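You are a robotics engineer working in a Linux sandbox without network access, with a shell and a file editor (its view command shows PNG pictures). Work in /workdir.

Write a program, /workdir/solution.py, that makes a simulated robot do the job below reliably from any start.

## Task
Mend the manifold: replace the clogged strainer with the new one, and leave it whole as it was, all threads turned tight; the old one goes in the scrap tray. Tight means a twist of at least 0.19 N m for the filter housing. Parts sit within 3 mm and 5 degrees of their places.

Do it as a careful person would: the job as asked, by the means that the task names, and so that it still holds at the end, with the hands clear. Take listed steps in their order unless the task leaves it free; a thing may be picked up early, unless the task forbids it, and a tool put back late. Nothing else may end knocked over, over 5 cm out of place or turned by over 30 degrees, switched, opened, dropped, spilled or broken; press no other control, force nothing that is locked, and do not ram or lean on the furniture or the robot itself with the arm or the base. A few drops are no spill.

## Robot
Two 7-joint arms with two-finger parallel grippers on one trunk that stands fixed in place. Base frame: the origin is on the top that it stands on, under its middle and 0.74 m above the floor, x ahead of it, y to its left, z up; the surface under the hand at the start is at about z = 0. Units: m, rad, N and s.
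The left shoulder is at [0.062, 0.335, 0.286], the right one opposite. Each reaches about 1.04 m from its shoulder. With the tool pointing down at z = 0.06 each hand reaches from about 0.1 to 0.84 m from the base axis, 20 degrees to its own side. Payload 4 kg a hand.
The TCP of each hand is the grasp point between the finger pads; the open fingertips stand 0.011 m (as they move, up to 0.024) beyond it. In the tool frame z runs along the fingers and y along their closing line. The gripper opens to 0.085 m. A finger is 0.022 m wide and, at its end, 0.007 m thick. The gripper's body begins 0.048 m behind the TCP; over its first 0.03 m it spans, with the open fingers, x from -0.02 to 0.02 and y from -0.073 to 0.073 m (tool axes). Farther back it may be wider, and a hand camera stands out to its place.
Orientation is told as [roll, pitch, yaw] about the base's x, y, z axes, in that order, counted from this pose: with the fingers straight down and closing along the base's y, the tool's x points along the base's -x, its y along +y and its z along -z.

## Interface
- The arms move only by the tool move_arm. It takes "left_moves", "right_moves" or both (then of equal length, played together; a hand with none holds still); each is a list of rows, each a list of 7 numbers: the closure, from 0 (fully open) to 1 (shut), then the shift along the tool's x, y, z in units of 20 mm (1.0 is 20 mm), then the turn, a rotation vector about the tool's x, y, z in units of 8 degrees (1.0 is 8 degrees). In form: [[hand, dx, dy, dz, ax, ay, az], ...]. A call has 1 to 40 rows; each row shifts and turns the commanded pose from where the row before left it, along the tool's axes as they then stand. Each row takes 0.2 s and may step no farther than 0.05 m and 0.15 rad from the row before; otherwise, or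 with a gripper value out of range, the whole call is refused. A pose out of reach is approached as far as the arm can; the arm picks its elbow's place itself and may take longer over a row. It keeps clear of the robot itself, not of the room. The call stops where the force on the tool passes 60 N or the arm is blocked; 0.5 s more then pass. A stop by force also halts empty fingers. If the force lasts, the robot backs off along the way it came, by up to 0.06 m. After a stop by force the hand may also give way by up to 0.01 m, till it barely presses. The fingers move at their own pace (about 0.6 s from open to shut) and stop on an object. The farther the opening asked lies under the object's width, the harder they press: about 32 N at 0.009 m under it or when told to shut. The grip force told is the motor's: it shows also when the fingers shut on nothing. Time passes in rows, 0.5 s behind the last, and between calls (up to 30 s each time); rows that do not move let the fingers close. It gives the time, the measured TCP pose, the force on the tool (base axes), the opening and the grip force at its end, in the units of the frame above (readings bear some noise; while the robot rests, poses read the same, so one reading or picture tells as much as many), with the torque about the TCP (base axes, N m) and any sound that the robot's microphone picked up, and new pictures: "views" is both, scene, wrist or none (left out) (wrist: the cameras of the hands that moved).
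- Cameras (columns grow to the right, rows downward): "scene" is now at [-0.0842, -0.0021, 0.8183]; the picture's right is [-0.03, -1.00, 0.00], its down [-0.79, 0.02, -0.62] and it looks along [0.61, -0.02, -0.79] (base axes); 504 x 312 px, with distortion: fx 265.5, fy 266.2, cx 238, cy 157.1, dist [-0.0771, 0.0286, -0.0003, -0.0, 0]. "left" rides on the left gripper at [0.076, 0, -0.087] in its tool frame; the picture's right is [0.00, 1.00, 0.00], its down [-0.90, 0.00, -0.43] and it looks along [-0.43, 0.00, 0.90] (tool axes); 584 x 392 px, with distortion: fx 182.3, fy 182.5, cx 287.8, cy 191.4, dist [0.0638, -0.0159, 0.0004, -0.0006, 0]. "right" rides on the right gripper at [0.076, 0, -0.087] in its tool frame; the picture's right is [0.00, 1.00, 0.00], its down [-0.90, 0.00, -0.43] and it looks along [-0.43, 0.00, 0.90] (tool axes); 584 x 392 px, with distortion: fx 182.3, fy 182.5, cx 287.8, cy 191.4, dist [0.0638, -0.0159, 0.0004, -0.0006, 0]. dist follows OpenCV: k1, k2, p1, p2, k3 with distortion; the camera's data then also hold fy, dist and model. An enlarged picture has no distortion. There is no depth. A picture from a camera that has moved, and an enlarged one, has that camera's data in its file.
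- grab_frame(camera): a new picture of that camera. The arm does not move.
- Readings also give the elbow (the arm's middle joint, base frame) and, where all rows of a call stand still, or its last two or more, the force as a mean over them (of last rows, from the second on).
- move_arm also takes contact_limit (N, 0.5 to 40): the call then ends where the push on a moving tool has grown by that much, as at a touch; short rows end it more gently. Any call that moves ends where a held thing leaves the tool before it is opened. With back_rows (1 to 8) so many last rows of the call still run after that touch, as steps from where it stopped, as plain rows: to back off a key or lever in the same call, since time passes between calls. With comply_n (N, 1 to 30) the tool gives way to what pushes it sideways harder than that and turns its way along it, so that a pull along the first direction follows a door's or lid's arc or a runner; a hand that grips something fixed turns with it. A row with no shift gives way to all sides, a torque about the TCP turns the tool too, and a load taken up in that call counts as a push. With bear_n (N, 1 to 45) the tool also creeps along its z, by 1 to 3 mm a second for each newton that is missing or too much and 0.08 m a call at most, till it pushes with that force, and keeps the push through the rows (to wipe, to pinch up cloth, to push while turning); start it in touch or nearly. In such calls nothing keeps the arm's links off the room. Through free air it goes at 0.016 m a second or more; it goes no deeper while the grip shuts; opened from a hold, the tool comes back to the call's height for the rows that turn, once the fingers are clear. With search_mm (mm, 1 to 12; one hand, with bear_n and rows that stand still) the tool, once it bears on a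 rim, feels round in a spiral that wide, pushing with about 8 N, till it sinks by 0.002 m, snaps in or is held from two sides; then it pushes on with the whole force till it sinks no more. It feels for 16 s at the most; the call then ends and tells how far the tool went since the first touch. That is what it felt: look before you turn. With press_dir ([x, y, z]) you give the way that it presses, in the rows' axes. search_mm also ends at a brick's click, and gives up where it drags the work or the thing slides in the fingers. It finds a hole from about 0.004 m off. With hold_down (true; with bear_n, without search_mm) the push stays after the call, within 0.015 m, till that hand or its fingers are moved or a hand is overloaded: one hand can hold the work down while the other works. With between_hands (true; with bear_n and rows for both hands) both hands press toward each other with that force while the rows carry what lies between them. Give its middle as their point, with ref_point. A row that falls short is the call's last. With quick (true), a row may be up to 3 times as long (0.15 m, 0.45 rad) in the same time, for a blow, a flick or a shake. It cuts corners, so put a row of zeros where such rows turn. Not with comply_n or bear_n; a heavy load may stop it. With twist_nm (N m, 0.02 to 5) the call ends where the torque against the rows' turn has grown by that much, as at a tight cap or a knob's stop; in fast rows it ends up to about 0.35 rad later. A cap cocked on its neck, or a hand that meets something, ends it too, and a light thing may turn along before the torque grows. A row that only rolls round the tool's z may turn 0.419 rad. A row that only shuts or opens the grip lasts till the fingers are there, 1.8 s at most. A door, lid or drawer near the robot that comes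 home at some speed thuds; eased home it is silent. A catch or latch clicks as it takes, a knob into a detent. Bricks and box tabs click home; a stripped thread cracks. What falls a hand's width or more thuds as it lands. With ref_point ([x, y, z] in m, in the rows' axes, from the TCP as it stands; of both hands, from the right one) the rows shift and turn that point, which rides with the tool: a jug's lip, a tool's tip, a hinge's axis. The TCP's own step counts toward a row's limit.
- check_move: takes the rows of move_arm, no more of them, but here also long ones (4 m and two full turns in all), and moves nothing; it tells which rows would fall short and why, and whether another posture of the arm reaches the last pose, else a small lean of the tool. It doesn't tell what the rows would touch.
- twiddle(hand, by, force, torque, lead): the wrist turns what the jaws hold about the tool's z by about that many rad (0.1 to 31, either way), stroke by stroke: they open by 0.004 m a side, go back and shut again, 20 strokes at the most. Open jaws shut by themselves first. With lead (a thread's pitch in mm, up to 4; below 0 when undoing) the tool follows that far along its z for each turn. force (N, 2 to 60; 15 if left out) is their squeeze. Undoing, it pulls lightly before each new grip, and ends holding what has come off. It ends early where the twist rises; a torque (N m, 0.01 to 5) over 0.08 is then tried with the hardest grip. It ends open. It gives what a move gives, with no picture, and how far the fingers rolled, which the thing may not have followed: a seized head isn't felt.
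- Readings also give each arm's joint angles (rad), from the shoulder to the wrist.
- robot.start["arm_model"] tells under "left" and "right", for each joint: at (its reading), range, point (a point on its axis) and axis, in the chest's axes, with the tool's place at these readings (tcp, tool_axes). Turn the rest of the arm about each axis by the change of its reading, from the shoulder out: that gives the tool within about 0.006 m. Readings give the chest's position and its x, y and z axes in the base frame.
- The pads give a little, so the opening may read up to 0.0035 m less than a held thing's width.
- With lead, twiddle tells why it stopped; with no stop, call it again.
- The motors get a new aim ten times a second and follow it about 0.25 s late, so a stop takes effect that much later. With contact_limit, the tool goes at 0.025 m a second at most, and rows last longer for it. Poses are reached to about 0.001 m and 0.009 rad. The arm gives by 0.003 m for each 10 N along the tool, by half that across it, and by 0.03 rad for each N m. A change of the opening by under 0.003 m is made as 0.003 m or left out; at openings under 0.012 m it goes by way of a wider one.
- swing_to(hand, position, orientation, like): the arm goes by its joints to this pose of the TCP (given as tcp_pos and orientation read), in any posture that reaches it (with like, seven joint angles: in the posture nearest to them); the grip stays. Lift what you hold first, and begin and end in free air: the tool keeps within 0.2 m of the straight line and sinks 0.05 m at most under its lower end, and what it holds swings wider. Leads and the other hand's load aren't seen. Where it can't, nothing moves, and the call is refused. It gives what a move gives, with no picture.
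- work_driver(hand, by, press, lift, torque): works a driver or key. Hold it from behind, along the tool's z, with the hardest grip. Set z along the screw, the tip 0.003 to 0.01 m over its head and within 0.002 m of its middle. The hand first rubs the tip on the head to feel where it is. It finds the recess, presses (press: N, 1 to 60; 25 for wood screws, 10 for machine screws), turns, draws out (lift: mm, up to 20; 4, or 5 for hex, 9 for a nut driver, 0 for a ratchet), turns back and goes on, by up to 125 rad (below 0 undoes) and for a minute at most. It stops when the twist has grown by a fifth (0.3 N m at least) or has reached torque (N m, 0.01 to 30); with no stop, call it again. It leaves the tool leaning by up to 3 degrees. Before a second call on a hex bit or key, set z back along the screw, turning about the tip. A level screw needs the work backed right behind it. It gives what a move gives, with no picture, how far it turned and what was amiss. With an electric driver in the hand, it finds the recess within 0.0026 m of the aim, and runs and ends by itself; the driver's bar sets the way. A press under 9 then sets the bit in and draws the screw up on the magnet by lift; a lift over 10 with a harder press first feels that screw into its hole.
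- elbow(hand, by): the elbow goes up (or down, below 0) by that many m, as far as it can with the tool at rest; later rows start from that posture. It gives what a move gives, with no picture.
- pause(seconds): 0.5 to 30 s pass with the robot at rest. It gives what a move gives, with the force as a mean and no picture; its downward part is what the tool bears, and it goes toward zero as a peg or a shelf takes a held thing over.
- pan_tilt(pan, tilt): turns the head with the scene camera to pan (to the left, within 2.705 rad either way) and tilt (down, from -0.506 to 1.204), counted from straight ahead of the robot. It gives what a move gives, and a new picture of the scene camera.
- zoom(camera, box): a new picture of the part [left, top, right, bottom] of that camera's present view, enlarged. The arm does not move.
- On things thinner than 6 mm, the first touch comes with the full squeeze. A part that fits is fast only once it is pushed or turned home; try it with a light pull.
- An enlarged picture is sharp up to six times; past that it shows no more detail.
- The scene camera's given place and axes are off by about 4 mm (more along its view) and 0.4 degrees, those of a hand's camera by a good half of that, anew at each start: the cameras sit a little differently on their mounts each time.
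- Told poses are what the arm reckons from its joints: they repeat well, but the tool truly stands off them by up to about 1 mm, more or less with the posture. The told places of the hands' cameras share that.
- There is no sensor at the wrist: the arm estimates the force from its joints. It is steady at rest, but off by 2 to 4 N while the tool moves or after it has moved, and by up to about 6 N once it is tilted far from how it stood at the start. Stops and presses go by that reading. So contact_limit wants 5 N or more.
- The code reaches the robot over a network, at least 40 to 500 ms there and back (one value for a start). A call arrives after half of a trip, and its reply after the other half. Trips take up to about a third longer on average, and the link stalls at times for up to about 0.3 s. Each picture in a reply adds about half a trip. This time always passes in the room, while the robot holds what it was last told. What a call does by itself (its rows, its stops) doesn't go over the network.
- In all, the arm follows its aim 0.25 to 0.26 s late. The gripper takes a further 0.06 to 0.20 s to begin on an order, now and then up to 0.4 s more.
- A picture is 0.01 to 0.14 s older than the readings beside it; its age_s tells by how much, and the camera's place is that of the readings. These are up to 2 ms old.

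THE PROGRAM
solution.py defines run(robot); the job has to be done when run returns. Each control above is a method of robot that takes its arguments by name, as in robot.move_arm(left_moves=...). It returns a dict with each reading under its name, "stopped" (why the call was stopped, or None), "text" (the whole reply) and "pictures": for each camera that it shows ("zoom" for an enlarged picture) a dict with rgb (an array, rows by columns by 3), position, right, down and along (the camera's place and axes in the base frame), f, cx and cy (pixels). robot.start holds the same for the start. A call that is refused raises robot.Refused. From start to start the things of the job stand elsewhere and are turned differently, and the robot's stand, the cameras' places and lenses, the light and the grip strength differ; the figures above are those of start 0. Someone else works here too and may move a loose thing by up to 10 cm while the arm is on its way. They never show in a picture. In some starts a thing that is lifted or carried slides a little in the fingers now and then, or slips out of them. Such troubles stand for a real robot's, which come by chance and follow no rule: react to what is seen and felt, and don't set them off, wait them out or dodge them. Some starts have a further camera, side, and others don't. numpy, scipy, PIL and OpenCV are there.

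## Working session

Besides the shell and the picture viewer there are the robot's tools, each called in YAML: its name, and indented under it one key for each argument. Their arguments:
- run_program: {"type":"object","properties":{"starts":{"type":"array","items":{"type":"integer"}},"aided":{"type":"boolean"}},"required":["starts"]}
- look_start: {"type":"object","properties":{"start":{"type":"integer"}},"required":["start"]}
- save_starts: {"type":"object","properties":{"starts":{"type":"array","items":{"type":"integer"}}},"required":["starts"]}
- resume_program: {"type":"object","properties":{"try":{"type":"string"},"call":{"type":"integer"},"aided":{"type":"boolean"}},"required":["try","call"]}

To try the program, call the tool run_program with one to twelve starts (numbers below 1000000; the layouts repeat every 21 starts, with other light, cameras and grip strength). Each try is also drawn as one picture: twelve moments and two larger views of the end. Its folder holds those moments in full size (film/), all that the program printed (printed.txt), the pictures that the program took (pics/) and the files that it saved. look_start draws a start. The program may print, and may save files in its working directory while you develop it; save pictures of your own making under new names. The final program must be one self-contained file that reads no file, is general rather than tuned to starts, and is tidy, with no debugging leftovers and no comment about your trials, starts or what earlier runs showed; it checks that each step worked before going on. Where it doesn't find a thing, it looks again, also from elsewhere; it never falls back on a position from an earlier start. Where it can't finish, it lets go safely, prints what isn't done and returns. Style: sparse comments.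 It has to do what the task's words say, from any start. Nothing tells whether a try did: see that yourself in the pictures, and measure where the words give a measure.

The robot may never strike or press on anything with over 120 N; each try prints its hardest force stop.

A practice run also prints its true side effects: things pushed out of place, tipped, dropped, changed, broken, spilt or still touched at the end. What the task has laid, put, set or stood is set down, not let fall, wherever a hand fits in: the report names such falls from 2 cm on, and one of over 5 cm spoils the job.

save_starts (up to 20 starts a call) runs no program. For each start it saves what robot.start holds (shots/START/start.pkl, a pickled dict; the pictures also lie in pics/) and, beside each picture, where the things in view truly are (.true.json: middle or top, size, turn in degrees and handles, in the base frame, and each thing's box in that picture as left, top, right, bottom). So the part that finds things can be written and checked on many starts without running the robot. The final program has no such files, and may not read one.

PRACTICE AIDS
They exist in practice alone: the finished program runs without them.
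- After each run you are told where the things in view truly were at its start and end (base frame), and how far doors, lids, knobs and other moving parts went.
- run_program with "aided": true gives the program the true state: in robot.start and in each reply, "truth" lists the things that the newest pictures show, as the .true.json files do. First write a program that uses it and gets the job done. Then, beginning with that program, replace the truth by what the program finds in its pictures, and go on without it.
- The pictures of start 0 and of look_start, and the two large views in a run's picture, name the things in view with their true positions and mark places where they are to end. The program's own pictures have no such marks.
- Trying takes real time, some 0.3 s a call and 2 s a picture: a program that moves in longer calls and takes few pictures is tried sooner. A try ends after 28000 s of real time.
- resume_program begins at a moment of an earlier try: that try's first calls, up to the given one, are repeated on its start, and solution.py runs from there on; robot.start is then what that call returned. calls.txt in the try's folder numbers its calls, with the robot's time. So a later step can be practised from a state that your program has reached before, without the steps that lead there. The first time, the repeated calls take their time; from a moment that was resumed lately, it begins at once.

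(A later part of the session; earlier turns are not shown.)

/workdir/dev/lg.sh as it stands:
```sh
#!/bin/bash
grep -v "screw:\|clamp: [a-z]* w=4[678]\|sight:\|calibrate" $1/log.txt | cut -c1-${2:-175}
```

```bash
cd /workdir; sed -n 860,1280p dev/main.py
```

```text
        return best[1:]

    def grasp(self, hand, part, tcp, axes, width, margin):
        """Goes to a grip, following the part if it has moved a little, and shuts the fingers."""
        angles, approach = hand.angles_of(axes), axes[:, 2]
        standoff = approach * ((tcp - part.centre) @ approach + part.extent(part.axis, approach) + 0.05)
        hand.hover(tcp - standoff, max(TRAVEL_Z, (tcp - standoff)[2]), angles[2])
        hand.jaws(width + margin)
        if abs(approach[2]) < 0.99:
            hand.move(angles=angles)
        for _ in range(3):
            hand.move(tcp - standoff, angles, step=0.02)
            before = part.centre
            if not self.confirm(hand, part):
                raise Mishap(f'the {part.name} is not where it was')
            tcp = tcp + part.centre - before
            if length(part.centre - before) < 0.003:
                break
        hand.move(tcp - standoff)
        if hand.feel(tcp, 8, 0.005) and length(hand.pos - tcp) > 0.003:
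            part.blocked.append(tcp)
            raise Mishap(f'something is in the way of the fingers at the {part.name}')
        hand.settle(lambda: (tcp - hand.pos) * (1 - UP))
        hand.clamp(part, width)

    def pick(self, part, hand=None):
        """Takes the part from above and frees it from the post if it is on it."""
        hand = hand or self.hand_for(part.centre)
        on_post = self.on_post(part)
        if on_post and part is self.housing and part.foot < THREAD_START_Z + 0.002 and part.axis[2] > 0.998:
            self.unscrew(hand)
        else:
            self.grasp(hand, part, *self.best_grip(hand, part))
        if on_post and not self.draw_off(hand):
            raise Mishap(f'the {part.name} does not come off')
        return hand

    def draw_off(self, hand):
        """Draws the held part up off the post, or lets go of it if it sticks."""
        if hand.feel(hand.aim + UP * 0.012, 14):
            hand.let_go()
            return False
        hand.move(hand.aim + UP * max(STACK_TOP_Z + 0.01 - hand.part.foot, 0), step=0.012)
        return True

    def attitude(self, hand, axis):
        """The hand's angles that bring the held part's axis upright or level along the given one."""
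        now = tool_axes(hand.aim_angles) @ hand.load_axes[:, 2]
        righted = axis if axis[2] else level_towards(heading_of(now))
        swing = np.cross(now, righted)
        axes = spin(swing * np.arctan2(length(swing), now @ righted) / (length(swing) + 1e-9)) @ tool_axes(hand.aim_angles)
        if not axis[2]:
            axes = spin(UP * (heading_of(axis) - heading_of(now))) @ axes
        angles = hand.angles_of(axes)
        if angles is None:
            raise Mishap(f'the {hand.name} wrist does not turn that far')
        return angles

    def check_hold(self, hand):
        """Tells whether the held part has slid in the fingers (None if unclear), and notes how it sits now."""
        part = hand.part
        view = hand.look(part.centre, part.size + 0.016)
        best = None, None, 0.7
        slides = [(0, along) for along in np.arange(0, part.bite + 0.004, 0.008)]
        for across, along in slides + [(0, -0.007), (0.007, 0), (-0.007, 0)]:
            fit = fit_pose([view], part, part.axes, part.centre + hand.axes @ [across, 0, along],
                           (0.004, 0.001, 0.004), (0, 0.06 if part in (self.housing, self.new) else 0, 0), hand.axes)
            if fit[2] > best[2]:
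                best = *fit[:2], fit[2] + 0.04
            if fit[2] > 0.88:
                break
        axes, centre, _ = best
        if axes is None:
            return None
        tilt = axes[:, 2] - part.axis
        across, _, along = hand.axes.T @ (centre - part.centre - tilt * part.half)
        slid = bool(abs(across) > 0.0012 or abs(along) > 0.0032 or length(tilt) > 0.045)
        if slid:
            hand.hold(centre, axes[:, 2])
        return slid

    def safe_height(self, hand, goal, angles):
        part, solids = hand.part, self.solids(hand.part)
        hull = turned([(r, z) for r in (0, part.radius) for z in np.linspace(-part.half, part.half, 5)], 8)
        points = np.vstack([hand_points(hand.opening), hand.load_centre + hull @ hand.load_axes.T])
        swept = np.vstack([at(hand.aim + (goal - hand.aim) * s, 0)
                           + points @ tool_axes(hand.aim_angles + (angles - hand.aim_angles) * s).T
                           for s in np.linspace(0, 1, 30)])
        z = max(hand.aim[2], goal[2])
        while z < 0.28 and gap(swept + UP * z, solids, PEG_Z - 0.01) < 0.018:
            z += 0.004
        return z

    def carry(self, hand, centre, axis, angles=None):
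        """Takes the held part over what is in the way, to above a place. Returns the TCP that puts it there."""
        def pose():
            attitude = self.attitude(hand, axis) if angles is None else angles
            return centre - tool_axes(attitude) @ hand.load_centre, attitude

        for _ in range(4):
            hand.move(at(hand.aim, self.safe_height(hand, *pose())), step=0.012)
            slid = self.check_hold(hand)
            if not slid:
                break
            if hand.bite < 0.4 * hand.part.bite and not self.near_post(hand.part.centre, 0.05):
                raise Mishap(f'the {hand.part.name} has slid to the fingertips')
        if slid is None:
            hand.move(hand.aim + UP * hand.part.bite, step=0.012)
        for _ in range(4):
            goal, attitude = pose()
            hand.move(at(goal, max(goal[2], hand.aim[2])), attitude, step=0.02, turn=0.1)
            if not self.check_hold(hand):
                break
        return pose()[0]

    def set_down(self, hand, spot, floor, axis, angles=None):
        part = hand.part
        centre = at(spot, floor + part.extent(axis))
        part.blocked.append(centre)
        goal = self.carry(hand, centre, axis, angles)
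        hand.feel(goal - UP * 0.02, 6)
        if part.foot > floor + 0.006:
            self.check_hold(hand)
        if part.foot > floor + 0.006 and len(part.blocked) < 5:
            raise Mishap(f'the {part.name} found no flat ground')
        hand.let_go(0.016)
        part.put(at(part.centre, centre[2]), axis)
        part.blocked.clear()
        hand.withdraw()

    def put_aside(self, hand, near):
        """Sets the held part down, standing or lying as it is, where there is room for the hand too."""
        part, solids = hand.part, self.solids(hand.part)
        axis = np.sign(part.axis[2]) * UP if abs(part.axis[2]) > 0.7 else level_towards(heading_of(part.axis))
        points = (hand_points(hand.opening + 0.016) - hand.load_centre) @ tool_axes(self.attitude(hand, axis)).T
        spot = max(self.free_spots(hand, part, near),
                   key=lambda spot: min(gap(at(spot, BOARD_Z + part.extent(axis)) + points, solids), 0.01))
        self.set_down(hand, spot, BOARD_Z, axis)

    def make_room(self, part):
        """Moves the loose part nearest to this one over to the other side of the board."""
        loose = [other for other in self.parts if other is not part and other.centre is not None
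                 and not self.on_post(other) and not self.in_tray(other) and length(other.centre - part.centre) < 0.3]
        if not loose:
            raise Unfinished(f'there is no room to handle the {part.name}')
        other = min(loose, key=lambda other: length(other.centre - part.centre) - 3 * other.half)
        self.locate(other)
        away = np.sign(self.plate.centre[1] - part.centre[1])
        self.put_aside(self.pick(other), self.plate.centre + [0, 0.2 * away, 0])

    def stand_up(self, part):
        """Finds the part and turns it upright, a quarter turn at a time, on a free spot of the board."""
        self.locate(part)
        for _ in range(6):
            if part.standing:
                return
            hand = self.hand_for(part.centre)
            heading = hand.side * LEAN_HEADING
            upended = part.axis[2] < -0.85
            if part.reversible and part.axis @ level_towards(heading) < 0:
                part.put(part.centre, -part.axis)
            facing = heading if upended else heading_of(part.axis)
            square = abs(part.axis[2]) % 0.99 < 0.05 and abs(part.foot - BOARD_Z) < 0.002
            untried = all(length(spot - part.centre) > 0.003 for spot in part.blocked)
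            if square and untried and self.can_tip(hand, part, part.centre, part.axis, facing):
                spot, axis = part.centre, level_towards(facing) if upended else UP
                part.blocked.append(spot)
                self.grasp(hand, part, *self.leaning_grip(part, part.centre, part.axis, facing), 0.02)
                self.set_down(hand, spot, BOARD_Z, axis, np.array([0, LEAN - np.pi / 2, facing]))
            else:
                axis = -UP if upended else level_towards(heading)
                spots = (spot for spot in self.free_spots(hand, part, part.centre)
                         if self.can_tip(hand, part, at(spot, BOARD_Z + part.extent(axis)), axis, heading))
                spot = next(spots, None)
                if spot is None:
                    raise Crowded(part)
                self.set_down(self.pick(part, hand), spot, BOARD_Z, axis)
            self.locate(part)
            if part.axis @ axis < -0.9 and not axis[2]:
                part.put(part.centre, -part.axis)
        raise Unfinished(f'the {part.name} would not stand')

    def slip_on(self, part, entry_z, rest_z):
        """Takes the standing part over the post and lowers it until it rests, still held."""
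        hand = self.pick(part)
        self.carry(hand, at(self.plate.centre, STACK_TOP_Z + 0.015 + part.half), UP)
        self.track_manifold(hand)

        def astray():
            return at(self.plate.centre - (part.centre - part.axis * part.half), 0)

        def lower(foot, step):
            return hand.feel(hand.aim + UP * (foot - part.foot), 6, step)

        hand.move(hand.aim + astray())
        touched = lower(entry_z + 0.005, 0.004)
        if not touched:
            self.check_hold(hand)
            hand.settle(astray, 0.0003)
            touched = lower(rest_z - 0.012, 0.002)
        on_z = rest_z + max(0.004, (entry_z - rest_z) / 2)
        if touched and on_z < part.foot < entry_z + 0.005:
            hand.play([[0] * 6] * 3, bear_n=8, search_mm=4)
            touched = lower(rest_z - 0.012, 0.002)
        if not touched or part.foot > on_z:
            raise Mishap(f'the {part.name} does not go on')
        return hand

    # ---- the thread

    def housing_grip(self):
        part = self.housing
        return part.centre + UP * (part.half - part.bite + fingertip(2 * part.radius))

    def grip_housing(self, hand, yaw):
        self.grasp(hand, self.housing, self.housing_grip(), tool_axes([0, 0, yaw]), 2 * self.housing.radius, 0.026)

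    def wind_back(self, hand, yaw):
        """Lets go of the housing and turns the open fingers round it to a yaw."""
        part = self.housing
        hand.let_go()
        part.put(at(self.plate.centre, max(part.centre[2], part.seat_z + part.half)), UP)
        tcp = self.housing_grip()
        hand.move(tcp, UP * yaw)
        hand.settle(lambda: tcp - hand.pos)

    def unscrew(self, hand):
        first, last = sorted((hand.side * 0.3, hand.side * (0.3 + np.pi)))
        self.grip_housing(hand, first)
        for _ in range(12):
            hand.screw(last - first)
            if self.housing.foot > THREAD_START_Z - 0.002 and hand.tug():
                return
            self.wind_back(hand, first)
            hand.clamp(self.housing, 2 * self.housing.radius)
        hand.let_go()
        raise Unfinished('the housing does not come off its thread')

    def snug(self, hand, yaw):
        """Turns the housing on in small steps and tells whether it is tight.

        One reading of the twist is rough, so means are compared: of the open hand and of the gripping one.
        """
        def twist(step):
            hand.glide(hand.aim, hand.aim_angles - UP * step)
            return hand.read('wrist_torque')[2]

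        self.wind_back(hand, yaw)
        idle = np.mean([twist(0.1) for _ in range(12)])
        self.wind_back(hand, yaw)
        hand.clamp(self.housing, 2 * self.housing.radius)
        twists = np.zeros(0)
        for n in range(1, 35):
            twists = np.append(twists, twist(0.04) - idle)
            if n >= 3 and twists[-3:].mean() > 2.2 * TIGHT_NM or n >= 15 and twists[-14:].mean() > TIGHT_NM:
                return True
            if n >= 12 and twists[-6:].mean() < 0.3 * TIGHT_NM:
                break
        return False

    def screw_down(self, hand):
        last, first = sorted((hand.side * 0.3, hand.side * (0.3 + np.pi)))
        for _ in range(16):
            self.wind_back(hand, first)
            hand.clamp(self.housing, 2 * self.housing.radius)
            stiff = hand.screw(last - first, turn=0.08, twist_nm=TIGHT_NM + 0.05)
            if (stiff or self.housing.foot < BLOCK_Z - 0.001) and self.snug(hand, first - 0.8):
                hand.let_go()
                return
        hand.let_go()
        raise Mishap('the housing does not get tight')

    # ---- the steps

    def take_off(self, part):
        self.stand_up(part)
        if part.foot > BOARD_Z + 0.003 or self.room_at(part.centre)[0] < 0.03:
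            hand = self.pick(part)
            self.put_aside(hand, self.plate.centre + [0, 0.01 * hand.side, 0])
            if not self.confirm(hand, part):
                raise Mishap(f'the {part.name} does not stand where it was set')

    def scrap(self, part):
        self.locate(part)
        hand = self.hand_for(self.tray.centre)
        if not hand.reaches(part.centre):
            self.put_aside(self.pick(part), self.tray.centre)
            self.locate(part)
        self.pick(part, self.use(hand))
        axis = UP if part.standing else level_towards(heading_of(part.axis))
        for _ in range(3):
            before = self.tray.centre
            self.carry(hand, at(before, 0.145) + [0.03, 0, 0], axis)
            if not self.sight(hand.look(before, 0.17), self.tray, TRAY_RIM_Z):
                raise Mishap('the scrap tray is not where it was')
            if length(self.tray.centre - before) < 0.02:
                break
        self.set_down(hand, self.tray.centre, TRAY_FLOOR_Z, axis)
        if not self.confirm(hand, part):
            self.locate(part)
        if not self.in_tray(part):
            raise Mishap(f'the {part.name} is not in the tray')

    def in_tray(self, part):
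        inside = np.abs((part.centre - self.tray.centre) @ self.tray.axes)[:2] < [0.042, 0.057]
        return inside.all() and part.foot < TRAY_FLOOR_Z + 0.006

    def seated(self, hand, part, within):
        hand.hover(self.plate.centre - [0.01, 0, 0])
        part.put(at(self.plate.centre, part.seat_z + part.half), UP)
        return self.confirm(hand, part, 0.005) and self.near_post(part.centre, 0.004) and abs(part.foot - part.seat_z) < within

    def fit_strainer(self, part):
        self.stand_up(part)
        if self.on_post(part) and part.foot > part.seat_z + 0.003:
            self.take_off(part)
        hand = self.hand_for(part.centre)
        if not self.on_post(part):
            self.slip_on(part, POST_Z, part.seat_z).let_go()
        if not self.seated(hand, part, 0.003):
            raise Mishap(f'the {part.name} is not seated')

    def fit_retainer(self, part):
        self.stand_up(part)
        if self.on_post(part) and part.foot > part.seat_z + 0.004:
            self.take_off(part)
        hand = self.hand_for(part.centre)
        if not self.on_post(part):
            self.slip_on(part, POST_Z, part.seat_z + 0.0015).let_go()
        top = at(self.plate.centre, part.seat_z + 2 * part.half + fingertip(0))
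        hand.hover(top)
        hand.jaws(0)
        hand.move(top + UP * 0.01, step=0.01)
        touched = hand.feel(top - UP * 0.008, 6, 0.002)
        for force in (22, 38):
            if touched and not self.snapped():
                hand.play([[0] * 6] * 8, bear_n=force)
        hand.withdraw()
        hand.jaws(0.06)
        if not self.seated(hand, part, 0.003 if self.snapped() else 0.001):
            raise Mishap(f'the {part.name} is not pressed home')

    def snapped(self):
        return self.link.sounds.rfind('snap') > self.link.sounds.rfind('pop')

    def fit_housing(self, part):
        self.stand_up(part)
        if self.on_post(part) and (part.foot > THREAD_START_Z + 0.002 or part.axis[2] < 0.998):
            self.take_off(part)
        if self.on_post(part):
            hand = self.hand_for(part.centre)
            self.grip_housing(hand, 0)
        else:
            hand = self.slip_on(part, BOSS_Z, THREAD_START_Z)
        self.screw_down(hand)
        if not self.seated(hand, part, 0.003):
            self.take_off(part)
            raise Mishap(f'the {part.name} is tight but not down')

    def back_off(self):
        """Sets down whatever a hand holds and takes both hands clear."""
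        for hand in self.hands:
            part = hand.part
            if part and (not self.on_post(part) or self.draw_off(hand)):
                self.put_aside(hand, part.centre)
            if hand.opening < 0.06:
                hand.jaws(max(hand.opening + 0.016, 0.04))
            hand.withdraw()

    def leave(self):
        for hand in self.hands:
            if hand.part:
                hand.feel(at(hand.aim, 0))
                hand.let_go()
            hand.park()

    def persist(self, step, *parts):
        trouble = None
        for _ in range(12):
            try:
                if trouble:
                    self.back_off()
                    self.link('pause', seconds=1.5)
                if isinstance(trouble, Crowded):
                    self.make_room(trouble.part)
                return step(*parts)
            except Mishap as mishap:
                trouble = mishap
                print(f'trying again: {mishap}')
        raise Unfinished('it kept going wrong')

    def mend(self):
        steps = [('find the parts', self.survey),
                 ('take off the housing', self.take_off, self.housing),
                 ('take off the retainer', self.take_off, self.retainer),
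                 ('put the clogged strainer in the tray', self.scrap, self.old),
                 ('fit the new strainer', self.fit_strainer, self.new),
                 ('press the retainer home', self.fit_retainer, self.retainer),
                 ('screw the housing tight', self.fit_housing, self.housing)]
        undone = []
        for i, (name, *step) in enumerate(steps):
            try:
                self.persist(*step)
                print(f'done: {name}')
            except Unfinished as reason:
                print(f'could not {name}: {reason}')
                undone.append(name)
                if step[-1] is not self.old or self.on_post(self.old):
                    undone += [later[0] for later in steps[i + 1:]]
                    break
        with suppress(Unfinished):
            self.persist(self.back_off)
        try:
            self.persist(self.leave)
        except Unfinished:
            undone.append('take the hands clear')
        print('not done: ' + '; '.join(undone) if undone else 'the manifold is mended')


def run(robot):
    Job(robot).mend()
```

```bash
cd /workdir; dev/lg.sh runs/022_start31 200 | head -120; cat runs/022_start31/printed.txt | tail -20; cat dev/stress.py; cat dev/debug.py
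```

```text
STRESS plan {'retainer': 0.35534494408262945, 'clogged strainer': 0.2647600128323996, 'new strainer': 0.13196180985260803}
  52.2 study: True new strainer c=[467.5 222.5  45.5] ax=[-0.0, -0.0, 1.0] guess [470.3 233.6  30.8] q=0.88 #10 | err [ 1.5  0.5 -0.5] tilt 0
done: find the parts
  61.0 study: True housing c=[530.3   0.6 114. ] ax=[0.0, -0.0, 1.0] guess [530.3   0.3 114. ] q=0.92 #12 | err [0.3 0.6 0. ] tilt 0
  69.7 confirm: True housing c=[530.1   0.3 114. ] ax=[0.0, 0.0, 1.0] q=0.90 #13 | err [0.1 0.3 0. ] tilt 0
 148.6 tug: False pos [529.2   0.7 150. ] F=[-3.0, 1.5, 0.4]
 168.4 tug: False pos [529.1   0.6 151.2] F=[-5.1, -0.4, 0.9]
 184.8 tug: True pos [530.    0.2 155.9] F=[0.0, 0.8, -1.9]
 186.6 feel: False pos [530.2   0.8 168.1] foot 91.9 F=[-1.4, 0.9, -1.8] snd=
trying again: the housing slipped out of the fingers
 194.6 study: True housing c=[531.5   7.4 129.2] ax=[0.01, 0.05, 1.0] guess [530.    0.9 114. ] q=0.96 #15 | err [0.5 0.4 2.2] tilt 3
 194.6 best_grip: tcp [531.8   8.8 157. ] ang [-2.9  0.6 -0. ] w 48 m 26
 198.9 confirm: True housing c=[530.2   7.5 129.2] ax=[0.01, 0.05, 1.0] q=0.91 #16 | err [-0.8  0.5  2.2] tilt 3
 207.2 feel: False pos [530.5   8.6 168.8] foot 92.0 F=[-1.8, -0.4, -1.9] snd=
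 210.4 check_hold: SLID last fit [-1.2 -0.3 31. ] tilt -0.5 model [-1.2 -0.  31. ] q=0.97 #17 | err [ 0.2 -0.1 -0.9] tilt 3
 211.6 check_hold: ok last fit [-1.  -0.8 31.8] tilt -0.2 model [-1.2 -0.  31. ] q=0.94 #18 | err [ 0.4  0.5 -0.7] tilt 3
 214.1 check_hold: ok last fit [-1.2 -0.4 31. ] tilt -0.5 model [-1.2 -0.  31. ] q=1.01 #19 | err [ 0.3 -0.1 -1.1] tilt 1
 226.2 glide: stop pos [398.2 -80.5  96.1] F=[-0.8, -0.2, -2.7]
 227.3 glide: stop pos [398.5 -80.3  96. ] F=[-0.8, -0.6, -0.7]
 227.3 feel: True pos [398.5 -80.3  96. ] foot 16.9 F=[-0.8, -0.6, -0.7] snd=
 230.7 confirm: True housing c=[399.2 -80.7  66. ] ax=[0.0, 0.0, 1.0] q=0.99 #20 | err [0.2 0.3 0. ] tilt 0
done: take off the housing
 232.6 confirm: True retainer c=[530.7   0.1 143. ] ax=[0.0, 0.0, 1.0] q=1.00 #21 | err [ 0.7  0.1 -1. ] tilt 0
 232.6 best_grip: tcp [530.7   0.1 161.2] ang [0. 0. 0.] w 24 m 26
 235.9 confirm: True retainer c=[530.9   0.2 143. ] ax=[0.0, 0.0, 1.0] q=1.00 #22 | err [ 0.9  0.2 -1. ] tilt 0
 240.6 clamp: right w=24.1 gf=30 load=[-0.6 -0.  18.9] F=[1.1, 0.4, 0.5]
 242.4 feel: False pos [529.9   0.2 173.5] foot 146.5 F=[-0.8, -0.3, -0.4] snd=pop
 244.7 check_hold: ok last fit [-0.3 -0.3 18.5] tilt -0.1 model [-0.6 -0.  18.9] q=1.04 #23 | err [ 0.8  0.1 -1.3] tilt 0
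 248.0 check_hold: ok last fit [-0.8 -0.  19.4] tilt -0.1 model [-0.6 -0.  18.9] q=1.05 #24 | err [ 0.9  0.7 -0.3] tilt 0
 259.6 glide: stop pos [ 418.9 -209.7   44.5] F=[-0.7, -1.6, -0.2]
 260.6 glide: stop pos [ 419.1 -209.6   44.5] F=[-0.4, -1.4, -0.3]
 260.6 feel: True pos [ 419.1 -209.6   44.5] foot 17.5 F=[-0.4, -1.4, -0.3] snd=pop
 264.2 confirm: True retainer c=[ 419.8 -209.3   26. ] ax=[0.0, 0.0, 1.0] q=0.99 #25 | err [0.8 0.7 0. ] tilt 0
done: take off the retainer
 266.7 confirm: True clogged strainer c=[531.    0.7 107.5] ax=[0.0, 0.0, 1.0] q=0.91 #26 | err [ 1.  -0.3 -0.5] tilt 0
 266.7 best_grip: tcp [531.    0.7 133.6] ang [0. 0. 0.] w 26 m 26
 270.0 confirm: True clogged strainer c=[530.7   0.6 107.5] ax=[0.0, 0.0, 1.0] q=0.94 #27 | err [ 0.7 -0.4 -0.5] tilt 0
 276.8 clamp: right w=25.8 gf=30 load=[ 0.2  0.  26.1] F=[-0.4, -0.2, -1.2]
 278.6 feel: False pos [530.9   0.4 145.9] foot 92.2 F=[0.5, 0.2, -3.0] snd=pop
 281.6 check_hold: ok last fit [ 1.1 -0.4 25.6] tilt -0.2 model [ 0.2  0.  26.1] q=0.86 #28 | err [0.5 0.2 0.2] tilt 0
STRESS drop clogged strainer [ 569.1 -187.8  192.9]
trying again: the clogged strainer slipped out of the fingers
 295.2 study: True clogged strainer c=[ 568.6 -239.1   34.8] ax=[0.0, 1.0, 0.0] guess [ 569.1 -187.8   30.8] q=0.87 #30 | err [ 0.6  0.9 -0.2] tilt 90
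 295.2 best_grip: tcp [ 568.6 -239.1   44.8] ang [ 0.   0.  -0.1] w 55 m 16
 302.3 confirm: True clogged strainer c=[ 568.3 -239.6   34.8] ax=[0.0, 1.0, 0.0] q=0.68 #31 | err [ 0.3  0.4 -0.2] tilt 90
 308.1 clamp: right w=54.7 gf=30 load=[ 0.2 -0.   9.9] F=[0.2, 1.1, -0.1]
 310.9 check_hold: ok last fit [-0.9 -0.  11.4] tilt -90.4 model [ 0.2 -0.   9.9] q=0.97 #32 | err [0.1 0.6 0. ] tilt 90
 312.0 check_hold: ok last fit [-0.9 -0.  11.7] tilt -90.4 model [ 0.2 -0.   9.9] q=0.97 #33 | err [ 0.5 -0.3 -0.1] tilt 90
 313.3 check_hold: ok last fit [-0.9 -0.  11.6] tilt -90.4 model [ 0.2 -0.   9.9] q=0.97 #34 | err [ 0.4 -0.2 -0.2] tilt 90
 314.6 check_hold: ok last fit [-0.7 -0.  11.4] tilt -90.4 model [ 0.2 -0.   9.9] q=0.84 #35 | err [0.3 0.3 0.2] tilt 90
 323.3 glide: stop pos [ 549.8 -239.7   44.8] F=[-0.2, -0.5, 0.9]
 324.4 glide: stop pos [ 549.9 -239.8   44.8] F=[-0.6, -0.6, 0.8]
 324.4 feel: True pos [ 549.9 -239.8   44.8] foot 22.1 F=[-0.6, -0.6, 0.8] snd=popthud
 328.0 confirm: True clogged strainer c=[ 548.1 -239.6   34.8] ax=[0.0, 1.0, 0.0] q=0.99 #36 | err [ 1.1  0.4 -0.2] tilt 90
done: put the clogged strainer in the tray
 333.5 study: True new strainer c=[467.3 222.3  45.5] ax=[0.0, -0.0, 1.0] guess [467.5 222.5  30.8] q=0.95 #38 | err [ 1.3  0.3 -0.5] tilt 0
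 333.5 best_grip: tcp [467.3 222.3  71.6] ang [0. 0. 0.] w 26 m 26
 338.6 confirm: True new strainer c=[466.4 222.3  45.5] ax=[0.0, 0.0, 1.0] q=0.99 #39 | err [ 0.4  0.3 -0.5] tilt 0
 343.9 clamp: left w=25.5 gf=30 load=[ 0.3 -0.  26.4] F=[1.1, -1.1, 0.4]
STRESS drop new strainer [466.1 222.4 177.9]
trying again: the new strainer slipped out of the fingers
 357.6 study: True new strainer c=[466.8 222.7  45.5] ax=[0.0, -0.0, 1.0] guess [466.1 222.4  30.8] q=0.92 #41 | err [ 0.8  0.7 -0.5] tilt 0
 357.6 best_grip: tcp [466.8 222.7  71.6] ang [0. 0. 0.] w 26 m 26
 362.6 confirm: True new strainer c=[466.1 222.2  45.5] ax=[0.0, 0.0, 1.0] q=0.99 #42 | err [ 0.1  0.2 -0.5] tilt 0
 368.3 clamp: left w=25.2 gf=30 load=[-0.  -0.  25.7] F=[-1.0, -1.6, 0.1]
 371.7 check_hold: ok last fit [-1.1 -0.2 27.7] tilt 0.8 model [-0.  -0.  25.7] q=1.07 #43 | err [ 0.8 -0.3  0.2] tilt 0
 375.0 check_hold: ok last fit [-0.6 -0.1 27.5] tilt 0.9 model [-0.  -0.  25.7] q=1.09 #44 | err [ 0.7 -0.5  0.3] tilt 0
 375.0 track_manifold: [530.6   0.7  26. ] q=0.81 #45
 377.9 feel: False pos [530.6   1.1 204.7] foot 151.5 F=[-0.4, -0.9, 0.9] snd=popthudthud
 377.9 check_hold: ok last fit [-0.8  0.  27.2] tilt 0.6 model [-0.  -0.  25.7] q=1.06 #46 | err [ 0.7  0.  -0. ] tilt 0
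 387.5 glide: stop pos [530.8   0.5 133.2] F=[0.5, -2.5, 0.4]
 388.9 glide: stop pos [530.8   0.5 133.2] F=[0.5, -2.1, 0.6]
 388.9 feel: True pos [530.8   0.5 133.2] foot 80.0 F=[0.5, -2.1, 0.6] snd=popthudthud
 392.8 confirm: True new strainer c=[531.2   0.6 107.2] ax=[0.0, 0.0, 1.0] q=0.99 #47 | err [ 1.2  0.6 -0.8] tilt 0
done: fit the new strainer
 400.5 study: True retainer c=[ 419.9 -209.2   26. ] ax=[-0.0, -0.0, 1.0] guess [ 419.8 -209.3   30. ] q=0.99 #49 | err [0.9 0.8 0. ] tilt 0
 400.5 best_grip: tcp [ 419.9 -209.2   44.2] ang [0. 0. 0.] w 24 m 26
 405.7 confirm: False retainer c=[ 419.9 -209.2   26. ] ax=[-0.0, -0.0, 1.0] q=0.00 #50 | err [-27.1  59.8   0. ] tilt 0
trying again: the retainer is not where it was
 416.0 study: True retainer c=[ 458.9 -290.    26. ] ax=[-0.0, -0.0, 1.0] guess [ 419.9 -209.2   30. ] q=0.99 #52 | err [ 0.9 -0.   0. ] tilt 0
 416.0 best_grip: tcp [ 458.9 -290.    44.2] ang [0. 0. 0.] w 24 m 26
 421.4 confirm: True retainer c=[ 458.9 -290.1   26. ] ax=[0.0, 0.0, 1.0] q=1.00 #53 | err [ 0.9 -0.1  0. ] tilt 0
 428.0 clamp: right w=24.1 gf=30 load=[-0.2  0.  18. ] F=[-0.8, -1.0, -1.3]
STRESS drop retainer [ 458.3 -289.5  124.2]
trying again: the retainer slipped out of the fingers
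 441.6 study: True retainer c=[ 458.  -289.5   26. ] ax=[-0.0, -0.0, 1.0] guess [ 458.3 -289.5   30. ] q=0.99 #55 | err [1.  0.5 0. ] tilt 0
 441.6 best_grip: tcp [ 458.  -289.5   44.2] ang [0. 0. 0.] w 24 m 26
 446.8 confirm: True retainer c=[ 457.6 -289.9   26. ] ax=[0.0, 0.0, 1.0] q=1.00 #56 | err [0.6 0.1 0. ] tilt 0
 452.0 clamp: right w=24.1 gf=30 load=[-0.3 -0.  18.6] F=[-1.2, 0.4, 0.2]
 455.4 check_hold: ok last fit [-0.3 -0.4 19.2] tilt -0.0 model [-0.3 -0.  18.6] q=1.04 #57 | err [ 0.4 -0.1 -0.4] tilt 0
 459.3 check_hold: ok last fit [ 0.3 -0.2 18.4] tilt -0.0 model [-0.3 -0.  18.6] q=1.04 #58 | err [ 0.9 -0.2 -0.9] tilt 0
 459.3 track_manifold: [530.1   0.4  26. ] q=0.80 #59
 462.3 feel: False pos [529.3   1.  177.1] foot 150.5 F=[0.2, 0.1, -1.9] snd=popthudthudthud
 462.3 check_hold: ok last fit [ 0.6 -0.3 18.1] tilt 0.0 model [-0.3 -0.  18.6] q=1.02 #60 | err [ 0.6  0.  -0.5] tilt 0
 468.5 glide: stop pos [530.2   0.9 170.1] F=[-2.2, -0.8, -1.3]
 470.4 glide: stop pos [530.4   0.7 163. ] F=[-0.5, -0.6, 0.8]
 471.7 glide: stop pos [530.5   0.7 163. ] F=[0.0, -0.6, 0.3]
 471.7 feel: True pos [530.5   0.7 163. ] foot 136.4 F=[0.0, -0.6, 0.3] snd=popthudthudthud
 479.0 glide: stop pos [530.1  -0.2 176.7] F=[0.3, -1.0, 1.0]
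 480.4 glide: stop pos [530.   -0.2 176.7] F=[0.2, -1.5, 0.7]
 480.4 feel: True pos [530.   -0.2 176.7] foot None F=[0.2, -1.5, 0.7] snd=popthudthudthud
 482.6 play: BEAR {'bear_n': 22} [530.   -0.2 175.1] F=[-5.3, -6.2, 22.5] snd=popthudthudthudsnap None
 487.3 confirm: True retainer c=[530.5   0.3 143.8] ax=[0.0, 0.0, 1.0] q=1.00 #61 | err [ 0.5  0.3 -0.2] tilt 0
done: press the retainer home
 491.1 study: True housing c=[399.6 -80.5  66. ] ax=[0.0, -0.0, 1.0] guess [399.2 -80.7  42.2] q=0.94 #63 | err [0.6 0.5 0. ] tilt 0
 491.1 best_grip: tcp [399.6 -80.5  93.9] ang [0. 0. 0.] w 48 m 26
 495.8 confirm: True housing c=[399.  -80.8  66. ] ax=[0.0, 0.0, 1.0] q=0.98 #64 | err [-0.   0.2  0. ] tilt 0
 506.8 check_hold: ok last fit [ 0.2 -0.4 28.4] tilt -0.2 model [ 0.3 -0.  27.2] q=1.04 #65 | err [0.1 0.7 0. ] tilt 0
 509.3 check_hold: ok last fit [-0.5 -0.2 28.4] tilt 0.4 model [ 0.3 -0.  27.2] q=1.00 #66 | err [-0.8 -0.  -0.6] tilt 0
 509.3 track_manifold: [530.2   0.4  26. ] q=0.74 #67
 515.7 feel: False pos [531.3   0.3 161.1] foot 85.8 F=[-0.1, 1.0, -2.9] snd=popthudthudthudsnap
 515.7 check_hold: ok last fit [ 0.3 -0.3 28.3] tilt 0.5 model [ 0.3 -0.  27.2] q=0.92 #68 | err [-0.   0.4 -0.1] tilt 0
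 519.9 glide: stop pos [530.7   0.3 150.5] F=[-0.7, 0.1, -1.8]
 521.2 glide: stop pos [530.7   0.3 150.5] F=[-0.7, 0.1, -2.0]
 521.2 feel: True pos [530.7   0.3 150.5] foot 75.2 F=[-0.7, 0.1, -2.0] snd=popthudthudthudsnap
 578.4 glide: twist 0.03 lag 0.006
 579.3 glide: twist -0.04 lag 0.003
 580.3 glide: twist 0.02 lag 0.002
 581.5 glide: twist 0.15 lag 0.002
 582.4 glide: twist 0.15 lag 0.003
0 STRESS plan {'retainer': 0.35534494408262945, 'clogged strainer': 0.2647600128323996, 'new strainer': 0.13196180985260803}
188 trying again: the housing slipped out of the fingers
285 STRESS drop clogged strainer [ 569.1 -187.8  192.9]
288 trying again: the clogged strainer slipped out of the fingers
347 STRESS drop new strainer [466.1 222.4 177.9]
350 trying again: the new strainer slipped out of the fingers
406 trying again: the retainer is not where it was
431 STRESS drop retainer [ 458.3 -289.5  124.2]
434 trying again: the retainer slipped out of the fingers
736 the manifold is mended

# ======== stress: let go of carried parts at random moments
import zlib
ST = {'rng': None, 'left': {}}
STRESS_PARTS = ['housing', 'retainer', 'clogged strainer', 'new strainer']
_glide = Hand.glide
def _sglide(self, pos, angles, step=0.03, turn=0.14, **k):
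    if ST['rng'] is None:
        r = self.link.robot.start
        ST['rng'] = np.random.default_rng(zlib.crc32(r['pictures']['scene']['rgb'].tobytes()) + SEED)
        for i in ST['rng'].choice(len(STRESS_PARTS), NDROPS, replace=False):
            ST['left'][STRESS_PARTS[i]] = ST['rng'].uniform(0.02, 0.55 if STRESS_PARTS[i] in ('housing', 'retainer') else 0.3)
        print('STRESS plan', ST['left'])
    p = self.part
    f = sys._getframe(1).f_code.co_name
    if p and p.name in ST['left'] and f in ('move', 'carry', 'draw_off') and not k:
        d = length(pos - self.aim)
        if d > ST['left'][p.name]:
            s = ST['left'].pop(p.name) / d
            _glide(self, self.aim + (pos - self.aim) * s, self.aim_angles + (angles - self.aim_angles) * s, step, turn)
            print('STRESS drop', p.name, p.centre * 1000)
            self.part = None
            self.jaws(self.opening + ST['rng'].choice([0.003, 0.006, 0.02]))
            self.move(self.aim + unit(pos - self.aim + 1e-6) * 0.005)
            self.jaws(0)
            raise Mishap(f'the {p.name} slipped out of the fingers')
        ST['left'][p.name] -= d
    return _glide(self, pos, angles, step, turn, **k)
Hand.glide = _sglide


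# ======== development hooks
import sys, functools, pickle, traceback
np.set_printoptions(precision=1, suppress=True, linewidth=200)
DBG = {'job': None, 'n': 0}
def _t(): return DBG['job'].link.readings['time'] if DBG['job'] else 0
def _truth(part):
    key = {'housing': 'filter housing', 'retainer': 'retainer', 'clogged strainer': 'clogged', 'new strainer': 'new str', 'manifold': 'sprayer man', 'scrap tray': 'scrap tray'}[part.name]
    for t in DBG['job'].link.readings.get('truth') or []:
        if key in t['name']:
            return ' | err %s tilt %s' % ((part.centre - t['centre']) * 1000, t.get('tilt'))
    return ''
def _pose(p):
    return '%s c=%s ax=%s' % (p.name, None if p.centre is None else p.centre * 1000, np.round(p.axes[:, 2], 2).tolist())
def _wrap(cls, name, after):
    f = getattr(cls, name)
    @functools.wraps(f)
    def g(*a, **k):
        r = f(*a, **k)
        s = after(r, *a, **k)
        if s: print('%6.1f %s: %s' % (_t(), name, s))
        return r
    setattr(cls, name, g)
_init = Job.__init__
def _init2(self, robot):
    _init(self, robot); DBG['job'] = self
Job.__init__ = _init2
_refine = refine
def refine(model, spread, *a):
    x, q = _refine(model, spread, *a)
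    items = [(v, s, ax, c) for v, s, ax, c in model(x)]
    DBG['q'] = q; DBG['items'] = items
    return x, q
_any = any_pose
def any_pose(views, patches, part):
    r = _any(views, patches, part); DBG['q'] = r[2]; DBG['items'] = [(v, part, r[0], r[1]) for v in views]
    return r
def _shot(tag):
    ims = {}
    for v, s, ax, c in DBG.pop('items', []):
        im = ims.setdefault(id(v), v.rgb.astype(np.uint8).copy())
        cv2.polylines(im, [cv2.convexHull((v.project(c + s.points @ ax.T) * 16).astype(np.int32))], True, (0, 255, 0), 1, cv2.LINE_AA, 4)
        for p in v.edges(s, ax, c, 5)[1]: cv2.circle(im, tuple(int(round(a)) for a in p), 1, (255, 255, 0), -1)
    for im in ims.values():
        DBG['n'] += 1
        cv2.imwrite('d%03d_%s.jpg' % (DBG['n'], tag.replace(' ', '_')), im[:, :, ::-1])
    return ' q=%.2f #%d' % (DBG.get('q', 0), DBG['n'])
_wrap(Job, 'calibrate', lambda r, s, h: '%s %s t=%s r=%s plate=%s' % (r, h.name, h.mount_error[:3] * 1000, np.degrees(h.mount_error[3:]) * 10, s.plate.centre * 1000) + _shot('cal'))
_wrap(Job, 'sight', lambda r, s, v, sh, z: '%s %s yaw %.0f' % (r, _pose(sh), np.degrees(heading_of(sh.axes[:, 0]))))
_wrap(Job, 'track_manifold', lambda r, s, h: '%s' % (s.plate.centre * 1000) + _shot('plate'))
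_wrap(Job, 'confirm', lambda r, s, h, p, *a: '%s %s' % (r, _pose(p)) + _shot('confirm_' + p.name) + _truth(p))
_wrap(Job, 'study', lambda r, s, p, g: '%s %s guess %s' % (r, _pose(p), g * 1000) + _shot('study_' + p.name) + (_truth(p) if r else ''))
def _hold(r, s, h):
    v, p, ax, c = DBG['items'][0]
    a = h.axes.T @ ax[:, 2]
    return '%s last fit %s tilt %.1f model %s' % ('SLID' if r else 'UNSURE' if r is None else 'ok', h.axes.T @ (c - h.pos) * 1000, np.degrees(np.arctan2(-a[0], -a[2])), h.load_centre * 1000) + _shot('inhand_' + h.part.name) + _truth(h.part)
_wrap(Job, 'check_hold', _hold)
_wrap(Hand, 'glide', lambda r, h, *a, **k: 'stop pos %s F=%s' % (h.pos * 1000, h.read('ft_force')) if r and 'twist_nm' not in k else 'twist %.2f lag %.3f' % (h.read('wrist_torque')[2], h.angles[2] - h.aim_angles[2]) if 'twist' in (sys._getframe(2).f_code.co_name, sys._getframe(3).f_code.co_name) else None)
_wrap(Job, 'best_grip', lambda r, s, h, p: 'tcp %s ang %s w %.0f m %.0f' % (r[0] * 1000, np.degrees(h.angles_of(r[1])), r[2] * 1000, r[3] * 1000))
_wrap(Hand, 'clamp', lambda r, h, p, w, *a: '%s w=%.1f gf=%.0f load=%s F=%s' % (h.name, h.opening * 1000, h.read('gripper_force'), h.load_centre * 1000, h.read('ft_force')))
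_wrap(Hand, 'feel', lambda r, h, pos, *a, **k: '%s pos %s foot %s F=%s snd=%s' % (r, h.pos * 1000, h.part and round(h.part.foot * 1000, 1), h.read('ft_force'), h.link.sounds[-20:]) if r or h.part else None)
_wrap(Hand, 'screw', lambda r, h, a, *b, **k: '%s %.2f yaw %.2f pos %s F=%s Tz=%.2f' % (r, a, h.angles[2], h.pos * 1000, h.read('ft_force'), h.read('wrist_torque')[2]))
import builtins
_LOG = []
def print(*a):
    s = ' '.join(map(str, a)); _LOG.append(s)
    open('log.txt', 'a').write(s + '\n')
    if s.startswith(('trying', 'could not', 'not done', 'the manifold is', 'STRESS')): builtins.print('%.0f' % _t(), s)
_wrap(Hand, 'play', lambda r, h, rows, **k: 'BEAR %s %s F=%s snd=%s %s' % (k, h.pos * 1000, h.read('ft_force'), h.link.sounds[-20:], h.link.readings['stopped']) if 'bear_n' in k else None)
_wrap(Job, 'snug', lambda r, *a: str(r))
_wrap(Hand, 'tug', lambda r, h, *a: '%s pos %s F=%s' % (r, h.pos * 1000, h.read('ft_force')))
```

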